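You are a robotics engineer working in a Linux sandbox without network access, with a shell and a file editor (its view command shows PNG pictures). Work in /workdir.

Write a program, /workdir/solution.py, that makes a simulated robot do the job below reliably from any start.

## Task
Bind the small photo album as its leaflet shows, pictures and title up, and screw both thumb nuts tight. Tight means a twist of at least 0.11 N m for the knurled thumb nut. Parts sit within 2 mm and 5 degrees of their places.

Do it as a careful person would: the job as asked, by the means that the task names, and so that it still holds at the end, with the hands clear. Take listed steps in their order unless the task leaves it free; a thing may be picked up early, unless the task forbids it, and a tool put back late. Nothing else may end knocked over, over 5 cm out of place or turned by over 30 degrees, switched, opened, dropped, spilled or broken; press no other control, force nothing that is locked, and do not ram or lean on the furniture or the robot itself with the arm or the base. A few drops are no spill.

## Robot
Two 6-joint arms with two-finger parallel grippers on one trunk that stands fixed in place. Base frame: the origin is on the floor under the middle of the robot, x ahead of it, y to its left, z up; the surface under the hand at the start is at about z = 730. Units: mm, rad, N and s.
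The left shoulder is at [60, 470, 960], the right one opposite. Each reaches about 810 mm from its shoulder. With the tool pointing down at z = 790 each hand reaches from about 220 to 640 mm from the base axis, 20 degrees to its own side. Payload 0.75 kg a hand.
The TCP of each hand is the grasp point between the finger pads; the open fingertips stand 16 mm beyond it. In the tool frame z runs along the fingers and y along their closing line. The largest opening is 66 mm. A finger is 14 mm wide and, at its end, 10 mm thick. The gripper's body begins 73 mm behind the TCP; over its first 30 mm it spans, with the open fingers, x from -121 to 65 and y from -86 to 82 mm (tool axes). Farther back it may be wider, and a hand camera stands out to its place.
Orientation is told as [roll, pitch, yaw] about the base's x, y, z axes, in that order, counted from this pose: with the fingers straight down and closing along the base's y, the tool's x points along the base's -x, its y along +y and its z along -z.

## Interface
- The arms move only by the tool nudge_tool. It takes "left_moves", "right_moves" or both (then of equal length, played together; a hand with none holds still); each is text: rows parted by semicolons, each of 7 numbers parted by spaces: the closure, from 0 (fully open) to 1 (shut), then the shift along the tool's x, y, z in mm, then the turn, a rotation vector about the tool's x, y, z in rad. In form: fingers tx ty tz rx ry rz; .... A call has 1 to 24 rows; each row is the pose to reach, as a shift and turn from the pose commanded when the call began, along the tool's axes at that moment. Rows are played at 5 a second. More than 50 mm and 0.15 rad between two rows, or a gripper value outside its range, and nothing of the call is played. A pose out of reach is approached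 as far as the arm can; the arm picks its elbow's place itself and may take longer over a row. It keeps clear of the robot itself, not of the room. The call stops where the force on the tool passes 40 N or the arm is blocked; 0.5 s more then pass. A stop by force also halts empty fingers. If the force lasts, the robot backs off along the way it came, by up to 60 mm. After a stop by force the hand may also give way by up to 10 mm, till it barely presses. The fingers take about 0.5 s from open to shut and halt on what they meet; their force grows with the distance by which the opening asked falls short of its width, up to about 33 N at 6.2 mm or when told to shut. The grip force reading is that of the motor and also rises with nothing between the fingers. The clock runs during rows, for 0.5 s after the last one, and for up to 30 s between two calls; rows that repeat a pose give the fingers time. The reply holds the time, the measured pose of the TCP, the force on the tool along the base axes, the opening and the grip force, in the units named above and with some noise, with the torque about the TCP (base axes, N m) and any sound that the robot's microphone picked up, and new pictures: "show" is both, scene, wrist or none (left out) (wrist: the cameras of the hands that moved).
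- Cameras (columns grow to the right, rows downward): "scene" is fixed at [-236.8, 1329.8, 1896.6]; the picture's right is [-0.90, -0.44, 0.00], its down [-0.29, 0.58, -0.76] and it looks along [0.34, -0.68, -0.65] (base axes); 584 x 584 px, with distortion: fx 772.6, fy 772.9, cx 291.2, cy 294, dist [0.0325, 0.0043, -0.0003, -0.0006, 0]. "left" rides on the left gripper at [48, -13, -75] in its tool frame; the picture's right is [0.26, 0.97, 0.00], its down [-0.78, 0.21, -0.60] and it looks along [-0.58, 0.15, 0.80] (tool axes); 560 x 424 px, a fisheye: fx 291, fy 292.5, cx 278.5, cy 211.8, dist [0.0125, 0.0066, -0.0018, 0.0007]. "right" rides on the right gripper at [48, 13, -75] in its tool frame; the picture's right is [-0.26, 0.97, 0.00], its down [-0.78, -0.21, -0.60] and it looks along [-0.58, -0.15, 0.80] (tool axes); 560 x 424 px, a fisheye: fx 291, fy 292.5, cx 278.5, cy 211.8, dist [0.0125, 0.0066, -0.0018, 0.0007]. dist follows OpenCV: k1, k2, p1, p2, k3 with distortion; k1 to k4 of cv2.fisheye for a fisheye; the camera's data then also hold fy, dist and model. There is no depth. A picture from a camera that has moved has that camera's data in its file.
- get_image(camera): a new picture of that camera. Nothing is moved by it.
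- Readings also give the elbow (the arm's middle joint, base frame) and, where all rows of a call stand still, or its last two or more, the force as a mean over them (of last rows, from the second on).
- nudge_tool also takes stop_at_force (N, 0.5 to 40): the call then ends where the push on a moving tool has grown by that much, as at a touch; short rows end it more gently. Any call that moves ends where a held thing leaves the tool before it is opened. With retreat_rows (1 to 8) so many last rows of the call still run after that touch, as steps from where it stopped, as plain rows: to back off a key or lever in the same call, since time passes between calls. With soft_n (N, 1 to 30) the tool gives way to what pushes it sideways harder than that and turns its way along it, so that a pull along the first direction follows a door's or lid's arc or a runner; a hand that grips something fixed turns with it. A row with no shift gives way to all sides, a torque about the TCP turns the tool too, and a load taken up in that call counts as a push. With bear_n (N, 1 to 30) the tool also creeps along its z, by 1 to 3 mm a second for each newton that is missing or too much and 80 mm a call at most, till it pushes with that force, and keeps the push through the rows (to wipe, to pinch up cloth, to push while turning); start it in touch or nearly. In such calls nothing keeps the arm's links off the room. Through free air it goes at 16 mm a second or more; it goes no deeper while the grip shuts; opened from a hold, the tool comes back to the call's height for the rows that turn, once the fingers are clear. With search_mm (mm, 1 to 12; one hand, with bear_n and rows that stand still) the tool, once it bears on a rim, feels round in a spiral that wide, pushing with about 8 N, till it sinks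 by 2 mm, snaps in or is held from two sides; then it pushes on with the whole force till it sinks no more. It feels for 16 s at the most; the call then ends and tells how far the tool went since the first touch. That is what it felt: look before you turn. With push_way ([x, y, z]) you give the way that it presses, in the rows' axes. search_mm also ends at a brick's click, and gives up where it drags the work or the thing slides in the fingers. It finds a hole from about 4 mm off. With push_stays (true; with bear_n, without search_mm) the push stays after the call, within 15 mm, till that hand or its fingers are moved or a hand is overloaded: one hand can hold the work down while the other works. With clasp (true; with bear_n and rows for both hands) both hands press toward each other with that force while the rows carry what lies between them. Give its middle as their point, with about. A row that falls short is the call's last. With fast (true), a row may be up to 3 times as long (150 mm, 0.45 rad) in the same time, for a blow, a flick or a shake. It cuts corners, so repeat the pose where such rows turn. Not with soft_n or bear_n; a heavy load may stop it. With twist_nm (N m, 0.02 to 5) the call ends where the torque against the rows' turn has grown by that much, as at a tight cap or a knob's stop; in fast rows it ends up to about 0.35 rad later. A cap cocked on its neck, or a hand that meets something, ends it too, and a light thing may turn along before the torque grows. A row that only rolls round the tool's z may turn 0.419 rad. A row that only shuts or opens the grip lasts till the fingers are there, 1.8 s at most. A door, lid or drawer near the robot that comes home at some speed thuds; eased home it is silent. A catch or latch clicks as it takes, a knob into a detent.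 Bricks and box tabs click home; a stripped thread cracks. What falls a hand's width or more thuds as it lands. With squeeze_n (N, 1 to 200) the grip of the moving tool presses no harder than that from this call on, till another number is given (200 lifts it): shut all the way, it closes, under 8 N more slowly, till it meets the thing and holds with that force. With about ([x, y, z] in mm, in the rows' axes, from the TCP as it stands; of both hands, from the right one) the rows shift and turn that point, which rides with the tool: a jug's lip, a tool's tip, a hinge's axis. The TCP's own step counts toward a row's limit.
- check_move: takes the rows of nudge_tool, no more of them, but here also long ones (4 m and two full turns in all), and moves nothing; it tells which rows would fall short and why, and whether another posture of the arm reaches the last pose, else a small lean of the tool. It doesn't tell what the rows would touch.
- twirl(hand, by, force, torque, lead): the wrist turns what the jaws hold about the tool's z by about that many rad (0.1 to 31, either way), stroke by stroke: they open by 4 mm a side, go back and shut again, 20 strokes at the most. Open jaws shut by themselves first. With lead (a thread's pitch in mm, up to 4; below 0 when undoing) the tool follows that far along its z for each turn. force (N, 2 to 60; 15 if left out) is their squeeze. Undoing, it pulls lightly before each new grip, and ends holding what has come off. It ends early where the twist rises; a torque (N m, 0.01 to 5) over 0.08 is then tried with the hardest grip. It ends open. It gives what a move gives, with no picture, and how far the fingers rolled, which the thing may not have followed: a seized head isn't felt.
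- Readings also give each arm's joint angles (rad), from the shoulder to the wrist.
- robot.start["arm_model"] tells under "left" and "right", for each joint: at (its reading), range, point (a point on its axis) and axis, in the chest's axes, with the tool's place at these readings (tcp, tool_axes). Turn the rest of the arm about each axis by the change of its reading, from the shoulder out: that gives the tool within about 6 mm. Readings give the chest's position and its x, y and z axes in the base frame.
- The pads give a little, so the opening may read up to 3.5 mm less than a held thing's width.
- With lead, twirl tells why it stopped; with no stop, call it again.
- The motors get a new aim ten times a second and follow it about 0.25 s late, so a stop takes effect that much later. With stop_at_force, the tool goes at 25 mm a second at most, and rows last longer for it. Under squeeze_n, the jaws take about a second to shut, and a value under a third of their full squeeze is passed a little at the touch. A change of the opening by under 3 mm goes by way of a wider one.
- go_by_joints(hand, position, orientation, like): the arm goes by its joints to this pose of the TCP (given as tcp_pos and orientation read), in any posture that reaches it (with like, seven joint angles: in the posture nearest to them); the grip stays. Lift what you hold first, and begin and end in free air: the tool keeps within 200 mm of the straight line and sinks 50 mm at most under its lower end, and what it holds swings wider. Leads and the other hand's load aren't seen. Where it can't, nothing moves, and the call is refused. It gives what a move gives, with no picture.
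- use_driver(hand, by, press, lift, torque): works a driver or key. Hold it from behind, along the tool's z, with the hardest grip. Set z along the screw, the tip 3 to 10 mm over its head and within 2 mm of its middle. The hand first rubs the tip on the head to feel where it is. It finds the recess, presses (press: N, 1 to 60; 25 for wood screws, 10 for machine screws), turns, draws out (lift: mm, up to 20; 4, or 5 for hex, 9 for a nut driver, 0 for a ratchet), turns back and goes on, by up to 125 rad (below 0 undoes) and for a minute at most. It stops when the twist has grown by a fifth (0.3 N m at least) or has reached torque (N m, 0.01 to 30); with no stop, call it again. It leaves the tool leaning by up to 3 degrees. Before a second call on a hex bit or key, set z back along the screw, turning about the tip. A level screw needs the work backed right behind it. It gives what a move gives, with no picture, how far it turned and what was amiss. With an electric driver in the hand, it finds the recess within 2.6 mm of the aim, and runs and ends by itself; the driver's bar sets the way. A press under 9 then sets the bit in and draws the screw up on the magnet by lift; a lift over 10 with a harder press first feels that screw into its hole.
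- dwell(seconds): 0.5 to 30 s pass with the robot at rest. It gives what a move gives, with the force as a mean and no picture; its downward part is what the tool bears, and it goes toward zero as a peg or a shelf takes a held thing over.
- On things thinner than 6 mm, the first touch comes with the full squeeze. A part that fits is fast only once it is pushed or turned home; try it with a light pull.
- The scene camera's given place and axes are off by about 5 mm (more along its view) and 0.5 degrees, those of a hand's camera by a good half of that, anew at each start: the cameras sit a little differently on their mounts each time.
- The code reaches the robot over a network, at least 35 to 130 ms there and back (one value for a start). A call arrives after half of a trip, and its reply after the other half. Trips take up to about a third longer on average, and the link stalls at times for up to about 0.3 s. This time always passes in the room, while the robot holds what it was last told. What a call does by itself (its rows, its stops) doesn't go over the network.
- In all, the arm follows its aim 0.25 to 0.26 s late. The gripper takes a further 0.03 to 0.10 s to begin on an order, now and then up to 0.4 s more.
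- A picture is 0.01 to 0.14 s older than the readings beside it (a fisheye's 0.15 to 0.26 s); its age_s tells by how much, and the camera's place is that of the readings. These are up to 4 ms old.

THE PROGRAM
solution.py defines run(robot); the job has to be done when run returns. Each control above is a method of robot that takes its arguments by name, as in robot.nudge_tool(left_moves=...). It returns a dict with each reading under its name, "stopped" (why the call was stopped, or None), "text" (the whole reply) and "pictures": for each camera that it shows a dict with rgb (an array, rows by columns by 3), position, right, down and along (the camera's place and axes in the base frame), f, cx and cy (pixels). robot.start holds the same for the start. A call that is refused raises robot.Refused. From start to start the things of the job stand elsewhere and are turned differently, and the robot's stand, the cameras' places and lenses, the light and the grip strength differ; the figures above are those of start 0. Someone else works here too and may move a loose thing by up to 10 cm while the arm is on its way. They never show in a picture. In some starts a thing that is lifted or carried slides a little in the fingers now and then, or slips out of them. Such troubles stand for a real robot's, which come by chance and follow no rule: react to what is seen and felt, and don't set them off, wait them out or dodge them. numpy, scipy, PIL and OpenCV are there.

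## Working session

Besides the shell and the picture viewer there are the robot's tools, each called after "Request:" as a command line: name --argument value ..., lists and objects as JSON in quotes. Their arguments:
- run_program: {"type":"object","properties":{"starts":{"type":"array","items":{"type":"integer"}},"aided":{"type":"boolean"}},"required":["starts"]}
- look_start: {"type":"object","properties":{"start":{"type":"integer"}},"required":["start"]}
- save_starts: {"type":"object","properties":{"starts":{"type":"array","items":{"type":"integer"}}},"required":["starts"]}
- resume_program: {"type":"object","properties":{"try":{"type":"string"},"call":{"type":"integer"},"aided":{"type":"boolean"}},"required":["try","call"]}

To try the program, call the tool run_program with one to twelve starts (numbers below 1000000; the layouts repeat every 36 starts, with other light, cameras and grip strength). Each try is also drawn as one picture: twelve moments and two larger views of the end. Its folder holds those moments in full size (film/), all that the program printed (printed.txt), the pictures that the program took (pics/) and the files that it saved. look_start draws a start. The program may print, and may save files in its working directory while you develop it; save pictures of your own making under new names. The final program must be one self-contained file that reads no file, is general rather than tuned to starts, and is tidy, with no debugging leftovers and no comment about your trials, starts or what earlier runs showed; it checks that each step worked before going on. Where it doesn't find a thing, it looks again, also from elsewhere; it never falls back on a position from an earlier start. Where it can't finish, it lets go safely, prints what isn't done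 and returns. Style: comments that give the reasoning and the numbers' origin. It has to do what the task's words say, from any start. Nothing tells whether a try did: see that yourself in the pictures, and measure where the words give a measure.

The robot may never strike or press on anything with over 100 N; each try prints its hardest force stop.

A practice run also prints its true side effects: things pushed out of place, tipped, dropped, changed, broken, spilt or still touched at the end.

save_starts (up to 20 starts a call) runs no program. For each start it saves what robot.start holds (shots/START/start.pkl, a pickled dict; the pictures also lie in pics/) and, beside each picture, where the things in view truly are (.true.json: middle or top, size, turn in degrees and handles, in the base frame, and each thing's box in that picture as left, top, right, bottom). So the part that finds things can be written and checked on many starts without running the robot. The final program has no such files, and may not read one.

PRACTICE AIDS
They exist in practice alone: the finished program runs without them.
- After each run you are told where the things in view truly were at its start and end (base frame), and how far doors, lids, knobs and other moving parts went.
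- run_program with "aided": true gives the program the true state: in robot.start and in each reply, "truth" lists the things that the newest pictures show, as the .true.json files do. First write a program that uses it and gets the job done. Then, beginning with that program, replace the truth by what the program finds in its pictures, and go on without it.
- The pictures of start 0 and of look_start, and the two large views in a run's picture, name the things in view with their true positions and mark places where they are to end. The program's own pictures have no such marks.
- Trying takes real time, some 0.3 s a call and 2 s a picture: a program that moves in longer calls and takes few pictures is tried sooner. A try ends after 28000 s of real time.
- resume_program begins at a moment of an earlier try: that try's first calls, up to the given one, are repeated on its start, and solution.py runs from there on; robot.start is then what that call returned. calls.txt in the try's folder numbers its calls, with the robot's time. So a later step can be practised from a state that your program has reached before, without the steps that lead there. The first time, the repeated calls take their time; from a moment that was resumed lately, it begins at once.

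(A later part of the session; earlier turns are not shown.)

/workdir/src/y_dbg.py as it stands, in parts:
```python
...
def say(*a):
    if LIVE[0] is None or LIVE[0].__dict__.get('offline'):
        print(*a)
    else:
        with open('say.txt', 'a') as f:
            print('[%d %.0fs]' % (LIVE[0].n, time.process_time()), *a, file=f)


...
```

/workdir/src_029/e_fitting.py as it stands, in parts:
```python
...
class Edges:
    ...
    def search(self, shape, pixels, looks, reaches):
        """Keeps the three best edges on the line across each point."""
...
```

```bash
cd /workdir; cat > /tmp/r.py <<'EOF'
import glob,re
rows=[];n=0
for f in sorted(glob.glob('/workdir/runs/02[6-9]_*/say.txt')+glob.glob('/workdir/runs/03*/say.txt')):
    k=int(re.search(r'start(\d+)',f).group(1)); held=''
    for l in open(f):
        m=re.search(r'anew Grasp (\w+)',l)
        if m: held=m.group(1)
        m=re.search(r'\[(\d+) .*rider\? (.*) up (\d+) (\S+) down (\d+) (\S+)',l)
        if m:
            n+=1
            u,us,d,ds=map(float,m.groups()[2:])
            if u>d or ds<0.1: rows.append((k%36,f.split('/')[-2][:3],k,m.group(1),held,m.group(2)[:6],u,us,d,ds))
print(n)
for r in sorted(rows): print('%d %s_%d@%s %s<%s up %.0f %.2f dn %.0f %.2f'%r,end=' | ')
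EOF
python /tmp/r.py; sed -n '/^class Fit/,/^def believable/p' src/e_fitting.py; sed -n '/^def believable/,/^$/p' src/e_fitting.py
```

```text
183
0 026_0@87 blue<spacer up 0 0.00 dn 0 0.00 | 0 026_0@87 blue<spacer up 2 0.03 dn 5 0.09 | 1 026_1@288 yellow<spacer up 3 0.05 dn 5 0.09 | 3 027_3@272 yellow<spacer up 0 0.00 dn 1 0.01 | 5 026_5@224 yellow<spacer up 2 0.04 dn 6 0.07 | 6 026_6@302 yellow<spacer up 0 0.00 dn 4 0.07 | 8 026_8@202 yellow<spacer up 36 0.35 dn 33 0.31 | 9 026_9@237 yellow<spacer up 0 0.00 dn 2 0.04 | 9 026_9@94 blue<spacer up 0 0.00 dn 0 0.00 | 10 027_10@203 yellow<spacer up 0 0.00 dn 8 0.08 | 10 027_10@203 yellow<spacer up 2 0.02 dn 6 0.05 | 12 026_12@259 yellow<spacer up 2 0.02 dn 6 0.09 | 13 026_13@235 yellow<spacer up 0 0.00 dn 0 0.00 | 15 026_15@70 blue<spacer up 0 0.00 dn 5 0.05 | 17 027_17@197 yellow<spacer up 0 0.00 dn 0 0.00 | 19 027_19@1026 spacer<yellow up 11 0.38 dn 0 0.00 | 19 027_19@1108 yellow<spacer up 23 0.39 dn 0 0.00 | 19 027_19@1173 yellow<spacer up 18 0.31 dn 0 0.00 | 19 027_19@1236 yellow<spacer up 31 0.57 dn 3 0.04 | 19 027_19@1269 spacer<yellow up 21 0.65 dn 3 0.08 | 19 027_19@286 yellow<spacer up 51 0.55 dn 29 0.26 | 19 027_19@316 spacer<yellow up 16 0.58 dn 1 0.04 | 19 027_19@354 yellow<spacer up 51 0.58 dn 28 0.25 | 19 027_19@386 spacer<yellow up 12 0.41 dn 0 0.00 | 19 027_19@467 yellow<spacer up 39 0.48 dn 2 0.02 | 19 027_19@499 spacer<yellow up 13 0.52 dn 0 0.00 | 19 027_19@540 yellow<spacer up 23 0.40 dn 0 0.00 | 19 027_19@604 yellow<spacer up 38 0.47 dn 2 0.02 | 19 027_19@635 spacer<yellow up 9 0.32 dn 3 0.12 | 19 027_19@679 yellow<spacer up 21 0.38 dn 0 0.00 | 19 027_19@741 yellow<spacer up 29 0.43 dn 1 0.02 | 19 027_19@833 spacer<yellow up 37 0.69 dn 7 0.15 | 19 027_19@866 yellow<spacer up 38 0.47 dn 2 0.02 | 19 027_19@897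 spacer<yellow up 9 0.33 dn 4 0.18 | 19 027_19@933 yellow<spacer up 22 0.39 dn 0 0.00 | 19 027_19@995 yellow<spacer up 34 0.47 dn 2 0.03 | 19 028_19@108 yellow<spacer up 21 0.37 dn 0 0.00 | 19 028_19@78 yellow<spacer up 9 0.14 dn 2 0.03 | 19 028_55@170 yellow<spacer up 24 0.38 dn 1 0.02 | 19 028_55@89 yellow<spacer up 9 0.14 dn 1 0.02 | 19 028_91@112 spacer<yellow up 0 0.00 dn 0 0.00 | 19 028_91@151 spacer<yellow up 3 0.10 dn 0 0.00 | 19 028_91@79 yellow<spacer up 7 0.12 dn 1 0.01 | 19 030_127@71 yellow<spacer up 19 0.34 dn 0 0.00 | 19 032_163@115 yellow<spacer up 26 0.32 dn 16 0.14 | 19 032_163@77 yellow<spacer up 46 0.50 dn 22 0.21 | 20 027_20@167 spacer<blue p up 1 0.01 dn 12 0.09 | 20 027_20@392 yellow<spacer up 36 0.52 dn 0 0.00 | 20 027_20@424 spacer<yellow up 17 0.59 dn 8 0.24 | 20 027_20@510 yellow<spacer up 33 0.47 dn 0 0.00 | 20 027_20@542 spacer<yellow up 19 0.66 dn 8 0.27 | 20 027_20@598 yellow<spacer up 39 0.53 dn 0 0.00 | 20 027_20@632 spacer<yellow up 11 0.54 dn 1 0.01 | 20 027_20@713 yellow<spacer up 37 0.50 dn 0 0.00 | 20 027_20@747 spacer<yellow up 12 0.52 dn 3 0.07 | 20 027_20@828 yellow<spacer up 37 0.55 dn 0 0.00 | 20 027_20@858 spacer<yellow up 17 0.58 dn 7 0.23 | 20 027_20@950 yellow<spacer up 41 0.67 dn 7 0.06 | 20 027_20@982 spacer<yellow up 11 0.60 dn 1 0.01 | 20 028_20@69 yellow<spacer up 37 0.54 dn 0 0.00 | 20 028_56@71 yellow<spacer up 36 0.53 dn 0 0.00 | 20 028_92@71 yellow<spacer up 41 0.54 dn 0 0.00 | 20 030_128@70 yellow<spacer up 32 0.51 dn 0 0.00 | 20 032_164@69 yellow<spacer up 27 0.47 dn 0 0.00 | 20 032_200@78 yellow<spacer up 26 0.45 dn 0 0.00 | 21 027_21@78 blue<spacer up 0 0.00 dn 7 0.09 | 21 027_21@78 blue<spacer up 0 0.01 dn 0 0.00 | 24 028_24@156 blue<spacer up 34 0.37 dn 0 0.01 | 24 028_24@195 blue<spacer up 49 0.60 dn 0 0.00 |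 24 028_60@164 blue<spacer up 38 0.49 dn 0 0.00 | 24 028_96@104 blue<spacer up 10 0.32 dn 0 0.00 | 24 030_132@93 blue<spacer up 26 0.47 dn 2 0.02 | 24 032_168@122 blue<spacer up 38 0.60 dn 11 0.17 | 24 032_204@119 blue<spacer up 12 0.37 dn 0 0.00 | 27 029_27@158 spacer<blue p up 38 0.66 dn 4 0.05 | 27 029_27@195 blue<spacer up 27 0.57 dn 0 0.00 | 27 029_27@227 spacer<blue p up 34 0.69 dn 4 0.05 | 27 029_27@284 spacer<blue p up 33 0.68 dn 3 0.03 | 27 029_27@317 blue<spacer up 43 0.79 dn 22 0.40 | 27 029_27@347 spacer<blue p up 32 0.67 dn 9 0.10 | 27 029_27@409 spacer<blue p up 36 0.65 dn 6 0.08 | 27 029_27@470 spacer<blue p up 37 0.65 dn 5 0.06 | 27 029_27@501 blue<spacer up 25 0.67 dn 0 0.01 | 27 029_27@614 spacer<blue p up 58 0.77 dn 28 0.29 | 27 029_27@71 spacer<blue p up 5 0.09 dn 2 0.02 | 27 030_135@71 blue<spacer up 33 0.45 dn 0 0.00 | 27 032_171@71 blue<spacer up 29 0.38 dn 0 0.00 | 27 032_207@73 blue<spacer up 30 0.42 dn 0 0.00 | 28 029_28@268 yellow<spacer up 48 0.55 dn 0 0.00 | 28 029_28@382 spacer<yellow up 7 0.22 dn 4 0.06 | 28 029_28@423 yellow<spacer up 44 0.52 dn 0 0.00 | 28 029_28@454 spacer<yellow up 29 0.70 dn 11 0.14 | 28 029_28@486 spacer<yellow up 25 0.69 dn 11 0.14 | 28 029_28@518 spacer<yellow up 24 0.67 dn 7 0.10 | 28 029_28@602 yellow<spacer up 41 0.48 dn 0 0.00 | 28 029_28@639 spacer<yellow up 26 0.73 dn 16 0.21 | 28 029_28@671 spacer<yellow up 27 0.74 dn 17 0.22 | 28 029_28@716 spacer<yellow up 27 0.78 dn 15 0.19 | 28 029_28@747 spacer<yellow up 23 0.69 dn 15 0.20 | 28 029_28@829 yellow<spacer up 46 0.53 dn 0 0.00 | 28 029_28@860 spacer<yellow up 25 0.68 dn 6 0.08 | 28 029_28@890 spacer<yellow up 27 0.70 dn 12 0.16 | 28 029_28@923 spacer<yellow up 31 0.76 dn 6 0.07 | 28 030_136@77 yellow<spacer up 29 0.47 dn 0 0.00 | 28 032_172@71 yellow<spacer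 up 0 0.00 dn 0 0.00 | 28 032_172@71 yellow<spacer up 47 0.51 dn 0 0.00 | 28 032_208@79 yellow<spacer up 0 0.00 dn 0 0.00 | 28 032_208@79 yellow<spacer up 42 0.50 dn 0 0.00 | 30 029_30@141 orange<thumb  up 3 0.10 dn 1 0.03 | 30 029_30@71 blue<spacer up 4 0.09 dn 4 0.08 | 32 029_32@224 yellow<spacer up 40 0.47 dn 10 0.09 | 32 030_140@78 yellow<spacer up 35 0.46 dn 2 0.02 | 32 032_176@73 yellow<spacer up 36 0.48 dn 0 0.00 | 32 032_212@115 yellow<spacer up 42 0.77 dn 28 0.37 | 33 029_33@252 spacer<yellow up 66 0.76 dn 10 0.11 | 33 029_33@285 yellow<spacer up 23 0.51 dn 0 0.00 | 33 030_141@72 yellow<spacer up 19 0.50 dn 0 0.00 | 33 032_177@77 yellow<spacer up 22 0.52 dn 1 0.02 | 34 029_34@289 green<thumb  up 0 0.00 dn 0 0.00 | class Fit:
    """The pose that best lays a shape's edges on those of some pictures, given a first guess.

    `support` counts the edge points that were found and `share` is their part of those in view.
    Steps and covariances are along the part's own axes.
    """

    def __init__(self, shape, views, guess, covariance):
        self.shape, self.views, self.pose = shape, views, guess
        prior, doubt = np.linalg.inv(covariance), covariance
        for done in (1, 2, 3):
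            self.edges = [Edges(view, shape, self.pose, doubt) for view in views]
            gone, step = step_between(guess, self.pose), np.zeros(6)
            # Far edges count at first; then the scale narrows to a pixel.
            for scale in np.geomspace(max(e.reach for e in self.edges) * 0.8, 1.2, 7):
                self.information, pull = np.zeros((6, 6)), np.zeros(6)
                for edges in self.edges:
                    misses, weights = edges.match(step, scale)
                    weighted = edges.slopes.T * weights / max(scale / 2, 1) ** 2
                    self.information += weighted @ edges.slopes
                    pull += weighted @ misses
                self.covariance = np.linalg.inv(self.information + prior)
                step = step + self.covariance @ (pull - prior @ (gone + step))
            self.pose = stepped(self.pose, step)
            self.weights = [edges.match(step, 1.8)[1] for edges in self.edges]
            self.support = sum(weights.sum() for weights in self.weights)
            self.share = self.support / max(1, sum(map(len, self.weights)))
            if self.share < 0.15:
                break
            doubt = 2 * self.covariance + covariance * 0.1 ** done

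    def share_of(self, chosen):
        """The share that was found of some of the shape's points, and how many were in view."""
        weights = np.concatenate([w[chosen[e.index]] for w, e in zip(self.weights, self.edges)])
        return weights.sum() / max(1, len(weights)), len(weights)


class Plan:
    """A picture redrawn as seen from straight above, on a level plane, 2 mm to a cell."""

    CELL = 2.0

    def __init__(self, view, height):
        eye = view.pose[:3, 3]
        reach = 1.6 * (eye[2] - height)     # to about 60 degrees off the plumb line
        span = np.arange(-reach, reach, self.CELL)
        self.view, self.spots = view, grid(span + eye[0], span + eye[1], height)
        self.pixels = np.float32(view.pixels(self.spots))
        self.seen = np.float32(sample(view.clear, self.pixels) > 0)
        self.bare = self.colour("bare")

    def colour(self, name):
        return sample(self.view.colour(name), self.pixels) * self.seen

    def bars(self, colour, width, most):
        """Poses of the likeliest bars of this colour and width and of the leaves' length.

        Bare table counts against a bar; what is hidden or covered by other parts counts neither
        way, and the same colour beside or beyond it counts against it.
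        """
        own = self.colour(colour)
        layers = np.dstack([own - self.bare, own])
        steps = (5.0, 2.0 if width < 30 else 3.0)
        size = (round(LENGTH / steps[0]) | 1, round(width / steps[1]) - 1 | 1)
        peaks = []
        marked = cv2.blur(own, (5, 5)) > 0.7
        for turned, place_of in turned_maps(layers, marked, self.spots, steps, (26, 8), 5):
            fill, near, far = (box_sum(turned[..., k], (size[0] + 2 * a, size[1] + 2 * b))
                               for k, a, b in ((0, 0, 0), (1, 1, 1), (1, 3, 4)))
            score = (fill - 1.2 * (far - near)) * steps[0] * steps[1] / (LENGTH * width)
            tops = (score > 0.22) & (score >= cv2.dilate(score, np.ones((5, 15))))
            peaks += [(score[y, x], place_of(x, y)) for y, x in np.argwhere(tops)]
        chosen = []
        for _, bar in sorted(peaks, key=lambda peak: -peak[0]):
            if len(chosen) < most and not any(overlap(bar, other, width) > 0.6 for other in chosen):
                chosen.append(bar)
        return chosen

    def dots(self, colour):
        """Poses of the spots of this colour that are about as large as a thumb nut."""
        own = self.colour(colour)
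        score = cv2.GaussianBlur(own, (0, 0), 2) - cv2.blur(own, (19, 19))
        tops = (score > 0.5) & (score >= cv2.dilate(score, np.ones((11, 11))))
        return [pose(spot) for spot in self.spots[tops][:6]]


def box_sum(image, size):
    return cv2.boxFilter(image, -1, size, normalize=False, borderType=cv2.BORDER_CONSTANT)


def turned_maps(image, marked, spots, steps, margin, degrees):
    """The marked part of a map, redrawn at each yaw with cells of the given two sizes in mm.

    With each drawing comes a function that tells the pose of one of its cells.
    """
    marks = np.argwhere(marked)[:, ::-1]
    if len(marks) < 40:
        return
    cell = spots[0, 1, 0] - spots[0, 0, 0]
    image = cv2.blur(image, (2, 2), anchor=(0, 0))
    for yaw in np.radians(np.arange(0, 180, degrees)):
        axes = turn((0, 0, yaw))[:2, :2] * steps / cell
        cells = marks @ np.linalg.inv(axes).T
        low, high = cells.min(0) - margin, cells.max(0) + margin
        warp = np.column_stack([axes, axes @ low])

        def place_of(x, y, warp=warp, yaw=yaw):
            return flat_pose(*(spots[0, 0] + np.r_[warp @ (x, y, 1) + 0.5, 0] * cell), yaw)

        yield cv2.warpAffine(image, warp, tuple(np.int32(high - low).tolist()),
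                             flags=cv2.INTER_LINEAR | cv2.WARP_INVERSE_MAP), place_of


def overlap(place, other, width):
    """The share of a bar's middle line that runs within another bar, seen from above."""
    line = carry(place, np.linspace(-LENGTH / 2, LENGTH / 2, 18)[:, None] * (1, 0, 0))
    line = (line - other[:3, 3]) @ turn((0, 0, yaw_of(other)))
    return np.mean((abs(line[:, 0]) < LENGTH / 2 + 30) & (abs(line[:, 1]) < 0.6 * width))


HALF_TURN = pose(rotation=(0, 0, np.pi))


def first_doubt(view, place):
    """How far a part may be from a guess made on a level plane: mostly along the line of sight."""
    sight = carry(inverse(place), view.pose[:3, 3])
    sight = np.r_[sight / sight[2], 0, 0, 0]
    return spread(4, 2, 1, 0.12, 0.1, 0.03) + np.outer(sight, sight) * 9 ** 2


def find_in_view(shape, plan):
    """The fits of a kind of part that one picture bears out, the best first."""
    if shape is NUT:
        marks = [raised(dot, NUT_HEIGHT - NUT_HEAD) for dot in plan.dots(shape.colour)]
    elif shape.is_page:
        # The photos break up a page's colour, so it is found by the plain strip with the holes.
        marks = [bar @ flip @ pose((0, -18.5, 0)) for bar in plan.bars(shape.colour, 21, 2)
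                 for flip in (np.eye(4), HALF_TURN)]
    else:
        marks = plan.bars(shape.colour, shape.width, 6 if shape is SPACER_STRIP else 3)
        marks += [bar @ HALF_TURN for bar in marks if shape is not SPACER_STRIP]
    guesses = [raised(mark, -shape.thickness) for mark in marks]
    fits = [Fit(shape, [plan.view], guess, first_doubt(plan.view, guess)) for guess in guesses]
    return sorted(filter(believable, fits), key=lambda fit: -fit.support)


def believable(fit):
def believable(fit):
    """Whether enough of a shape's edges were found, and those that tell it from look-alikes."""
    shape = fit.shape
    if fit.support < (8 if shape is NUT else 25) or fit.share < (0.25 if shape is SPACER_STRIP else 0.35):
        return False
    if shape.is_page or shape is FRONT_COVER:
        share, count = fit.share_of(shape.looks != OUTLINE)
        return share > 0.3 and count >= 10
    return True
```

```bash
cd /workdir; ls; wc -l src/*.py; cat src/jj_parting.py
```

```text
build.py
exp
lib.py
pics
runs
shots
solution.py
src
src_023
src_027
src_029
start0
tools
view
    85 src/a_geometry.py
   123 src/b_kinematics.py
   189 src/c_camera.py
   147 src/d_shapes.py
   236 src/e_fitting.py
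    67 src/f_calibration.py
   258 src/g_arm.py
   370 src/h_scene.py
   362 src/i_planning.py
   103 src/j_survey.py
   202 src/jj_parting.py
   507 src/k_job.py
   144 src/y_dbg.py
  2793 total
# -------------------------------------------------------------------- a spacer stuck in a page
# A spacer may be jammed between a page's board and its photos, faster than the pads can hold.
# But it creeps under a steady pull, by up to 0.1 mm a second at 20 N. So the hands draw it out
# patiently, in the air, facing each other with the page upright between them.

# What a grip bears for long, for each newton of its squeeze: a pull, and the moments (mm) with
# which a page and a spacer twist the jaws open. These are about 60 % of the limits.
PULL, PAGE_MOMENT, SPACER_MOMENT = 0.6, 23.0, 16.0
BITE = 12.0                         # how far the fingertips reach past what they hold
HANDS_APART = 70.0                  # across the page, so that the grippers' bodies don't meet
PARTING_SPOT = (430, 0, 930)        # midway between the shoulders, clear of everything
FLIP = pose((0, 0, SPACER), (np.pi, 0, 0))      # a spacer's two sides are alike
SPACER_BODY = patch(LENGTH, SPACER_WIDTH, SPACER / 2, 2)


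def under_photos(points):
    return (abs(points[..., :2] - (0, -9.25)) < (81, 17.75)).all(-1)


def pivot_of(spacer):
    """Where the jam holds a spacer that has this pose in the page's axes."""
    points = carry(spacer, SPACER_BODY)
    nearest = np.clip(points, (-81, -27, PAGE_BOARD), (81, 8.5, PAGE_BOARD))
    apart = np.linalg.norm((points - nearest)[:, :2], axis=1)
    return nearest[apart < apart.min() + 0.5].mean(0)


def pull_borne(holding, helping, pivot, way):
    """The pull for each newton of squeeze. The jam bears no moment for long, so the grips do."""
    on_page, on_spacer = (abs(np.cross(tool[..., :3, 3] - pivot, way)[..., 2])
                          for tool in (holding, helping))
    return 1 / np.maximum(on_page / PAGE_MOMENT, np.maximum(on_spacer / SPACER_MOMENT, 1 / PULL))


class Draw:
    """The quickest way to draw a spacer out of a page; all is in the page's axes.

    `holding` and `helping` are the hands' poses and `way` is the spacer's direction. The page's
    hand stands at `held` until the other has taken over.
    """

    def __init__(self, spacer, held=pose((999, 0, 0)), shunned=()):
        self.spacer = spacer = flat_pose(*spacer[:2, 3], 0.5, yaw_of(spacer))
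        self.cost, self.helping = np.inf, spacer
        holds = np.array([tool_pose(x, 0, PAGE_BOARD / 2 + FINGERTIP - BITE,
                                    np.pi * (held[1, 1] > 0)) for x in range(-72, 73, 6)])
        helps = np.array([end @ pose((x, 0, SPACER / 2 + BITE - FINGERTIP))
                          for end in (spacer, spacer @ HALF_TURN) for x in range(4, 75, 7)])
        helps = helps[np.linalg.norm((helps - held)[:, :2, 3], axis=1) > HANDS_APART]
        for way in ring(24):
            if len(helps) and all(way @ other < 0.8 for other in shunned):
                costs, length = self.costs(holds, helps, way)
                i, j = np.unravel_index(costs.argmin(), costs.shape)
                if costs[i, j] < self.cost:
                    self.cost, self.length, self.way = costs[i, j], length, way
                    self.holding, self.helping = holds[i], helps[j]

    def costs(self, holds, helps, way):
        """The cost of a direction for each pair of poses, and how far the spacer must go."""
        shifts = np.arange(0, 300, 4)[:, None] * way
        bodies = carry(self.spacer, SPACER_BODY) + shifts[:, None]
        count = max(1, np.cumprod(under_photos(bodies).any(1)).sum())
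        shifts, bodies = shifts[:count], bodies[:count]
        pivots = np.array([pivot_of(pose(shift) @ self.spacer) for shift in shifts])
        costs = (1 / pull_borne(holds[:, None, None], helps[:, None], pivots, way)).sum(2) + 8
        # A part that is pushed rather than pulled buckles in the jaws, as the jam's grip narrows.
        outward = helps[:, :3, 0]
        costs *= 3 - way[0] * np.tanh((pivots[-1, 0] - holds[:, :1, 3]) / 20) - outward @ way
        # A hand near its part's end has little to spare if it slips.
        costs *= 1 + (holds[:, :1, 3] / 85) ** 6 + (
            np.linalg.norm((helps - self.spacer)[:, :2, 3], axis=1) / 85) ** 6
        # The hands keep clear of each other, and each of the other's part.
        jutting = bodies[(28 < abs(bodies[..., 1])) & (abs(bodies[..., 1]) < 50), 0]
        fingers = spots_of(helps, patch(22, 62))[:, None] + shifts[:, None]
        apart = holds[:, None, None, :3, 3] - helps[:, None, :3, 3] - shifts
        possible = ((abs(holds[:, :1, 3] - jutting).min(1, initial=99) > 16)[:, None]
                    & (abs(fingers[..., :2]) > (88, 32)).any(3).all((1, 2))
                    & (np.linalg.norm(apart, axis=3).min(2) > HANDS_APART))
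        # The rim of a hole in the spacer catches on the photos' edge.
        for side in (-1, 1):
            inside = under_photos(bodies[:, side * SPACER_BODY[:, 0] > HOLE_X - 8]).any(1)
            possible &= inside[0] or not inside.any()
        return np.where(possible, costs, np.inf), 4 * count


def plan_parting(holder, helper, hold, draw):
    """An upright pose for a held page at which both hands can work, or None."""
    upright = pose(PARTING_SPOT, (-np.copysign(np.pi / 2, holder.kinematics.shoulder[1]), 0, 0))
    grasps = {holder: [inverse(hold), draw.holding, pose(-40 * draw.way) @ draw.holding],
              helper: [draw.helping @ pose((0, 0, -90)), draw.helping,
                       pose((draw.length + 70) * draw.way) @ draw.helping]}
    pair = np.vstack([PAGES[0].top(90), carry(draw.spacer, SPACER_STRIP.top(90))])
    options = []
    for yaw in np.arange(24) * np.pi / 12:
        place = upright @ flat_pose(0, 0, 0, yaw) @ pose(-pivot_of(draw.spacer))
        joints = [[arm.kinematics.joints_for(place @ grasp) for grasp in grasps[arm]]
                  for arm in grasps]
        if any(each is None for own in joints for each in own):
            continue
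        way = np.array([holder.kinematics.true_pose(each)
                        for each in np.linspace(holder.joints, joints[0][0], 12)])
        nearest, _, lowest = spots_of(way @ hold, pair).min((0, 1))
        lowest = min(lowest, (place @ grasps[helper][-1])[2, 3] - 60)
        roll = abs(np.array(joints)[..., 5]).max()
        if nearest > STAND_FRONT or lowest > STAND_TOP:
            cost = sum(reach_costs(arm, place @ np.array(grasps[arm])).max() for arm in grasps)
            options.append((cost + (roll / 2.2) ** 6 + max(0, 840 - lowest) / 20, place))
    cost, place = min(options, key=lambda option: option[0], default=(np.inf, None))
    return place if cost < 6 else None


def has_hold_of(arm, shape):
    """Whether a hand has a part across its width, if need be askew or by a page's photos."""
    return arm.opening > 0.5 * shape.width


class Parting:
    """Both hands at a page and its spacer. `hold` and `grip` are how each holds its own part, and
    `spacer` is its pose in the page's axes."""

    def __init__(self, holder, helper, hold, draw):
        self.holder, self.helper, self.hold, self.grip = holder, helper, hold, None
        self.spacer, self.draw = draw.spacer, draw

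    @property
    def page(self):
        return self.holder.tool @ self.hold

    def read(self, reply):
        """Takes both arms' readings, and returns where they have the spacer in the page's axes."""
        self.holder.read(reply)
        self.helper.read(reply)
        return inverse(self.page) @ self.helper.tool @ self.grip @ FLIP

    def take(self, arm, part, grasp, shape):
        """Has a hand let go, draw back and take a deep grip on a part that the other holds up."""
        place = part @ grasp
        before = place @ pose((0, 0, -BITE - 12))
        arm.grip(min(FULL_OPENING, shape.width + 23))
        arm.glide(arm.tool @ pose((0, 0, min(0, step_between(arm.tool, before)[2]))), 8, free=False)
        arm.glide(before, 10)
        arm.trim(before, [(0, 0, FINGERTIP)], 2)
        arm.glide(place, 6, free=False)
        arm.relax()
        arm.grip(0)
        say('  taken', shape.name, sb(place, arm.tool), arm.opening, arm.squeeze)  # dbg
        if abs(arm.opening - shape.width) > 4:
            raise Setback(f"the {arm.side} hand missed its grip on a page and its spacer")
        return centred(shape, inverse(arm.tool) @ part, shape.width)

    def take_spacer(self):
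        grasp = inverse(self.draw.spacer @ FLIP) @ self.draw.helping
        self.grip = self.take(self.helper, self.page @ self.spacer @ FLIP, grasp, SPACER_STRIP)
        self.spacer = self.read(self.helper.last)

    def take_page(self):
        page = self.helper.tool @ self.grip @ FLIP @ inverse(self.spacer)
        self.hold = self.take(self.holder, page, self.draw.holding, PAGES[0])
        self.spacer = self.read(self.holder.last)

    def pull(self, place, squeeze, seconds):
        """Pulls for a while, with the page at a pose. Returns how far the spacer has come for each
        newton, and whether the arms have found nothing to pull against."""
        holder, helper, pivot = self.holder, self.helper, pivot_of(self.spacer)
        holding, helping = inverse(self.hold), self.spacer @ FLIP @ inverse(self.grip)
        newtons = squeeze * pull_borne(holding, helping, pivot, self.draw.way)
        way, point = place[:3, :3] @ self.draw.way, carry(place, pivot)
        command({holder: holder.aims_against(place @ holding, point, -newtons * way),
                 helper: helper.aims_against(place @ helping, point, newtons * way)})
        now = self.read(holder.robot.dwell(seconds=seconds))
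        step = (now - self.spacer)[:3, 3] * (1, 1, 0)
        self.spacer = pose(step) @ self.spacer
        tension = np.subtract(*(arm.last[arm.side + "_wrist_force"] for arm in (holder, helper)))
        say('  pull', show(now)[[0, 1, 2, 5]], under_photos(carry(now, SPACER_BODY)).sum(), 'F %.0f' % newtons, (place[:3, :3].T @ tension / 2).round(), holder.opening, helper.opening)  # dbg
        return step @ self.draw.way / newtons, tension @ way / 2 < 0.4 * newtons

    def work(self):
        """Goes on till the hands come apart, and returns True; or till the spacer stalls."""
        holder, helper = self.holder, self.helper
        helper.grip(SPACER_WIDTH + 23)
        helper.travel(self.page @ self.draw.helping @ pose((0, 0, -90)))
        self.take_spacer()
        self.take_page()
        peek(self)  # dbg
        place, squeeze, paces, leapt = self.page, min(holder.squeeze, helper.squeeze), [], False
        # In half a minute a newton draws the spacer by 0.05 to 0.16 mm.
        while len(paces) < 5 or len(paces) < 80 and np.mean(paces[-4:]) > 0.012:
            pace, slack = self.pull(place, squeeze, 2 if leapt else 30)
            if len(paces) % 6 == 5 or pace > 0.5: peek(self)  # dbg
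            if not has_hold_of(holder, PAGES[0]):
                helper.relax()
                self.take_page()
            elif not has_hold_of(helper, SPACER_STRIP):
                raise Setback("the stuck spacer has slipped from the fingers")
            elif leapt and slack:
                return True
            # A leap may also be a slip in the jaws, which a weaker pull then doesn't repeat.
            leapt = pace > 0.8
            squeeze *= 0.8 if leapt else 1
            paces.append(pace)
        peek(self)  # dbg
        return False
```

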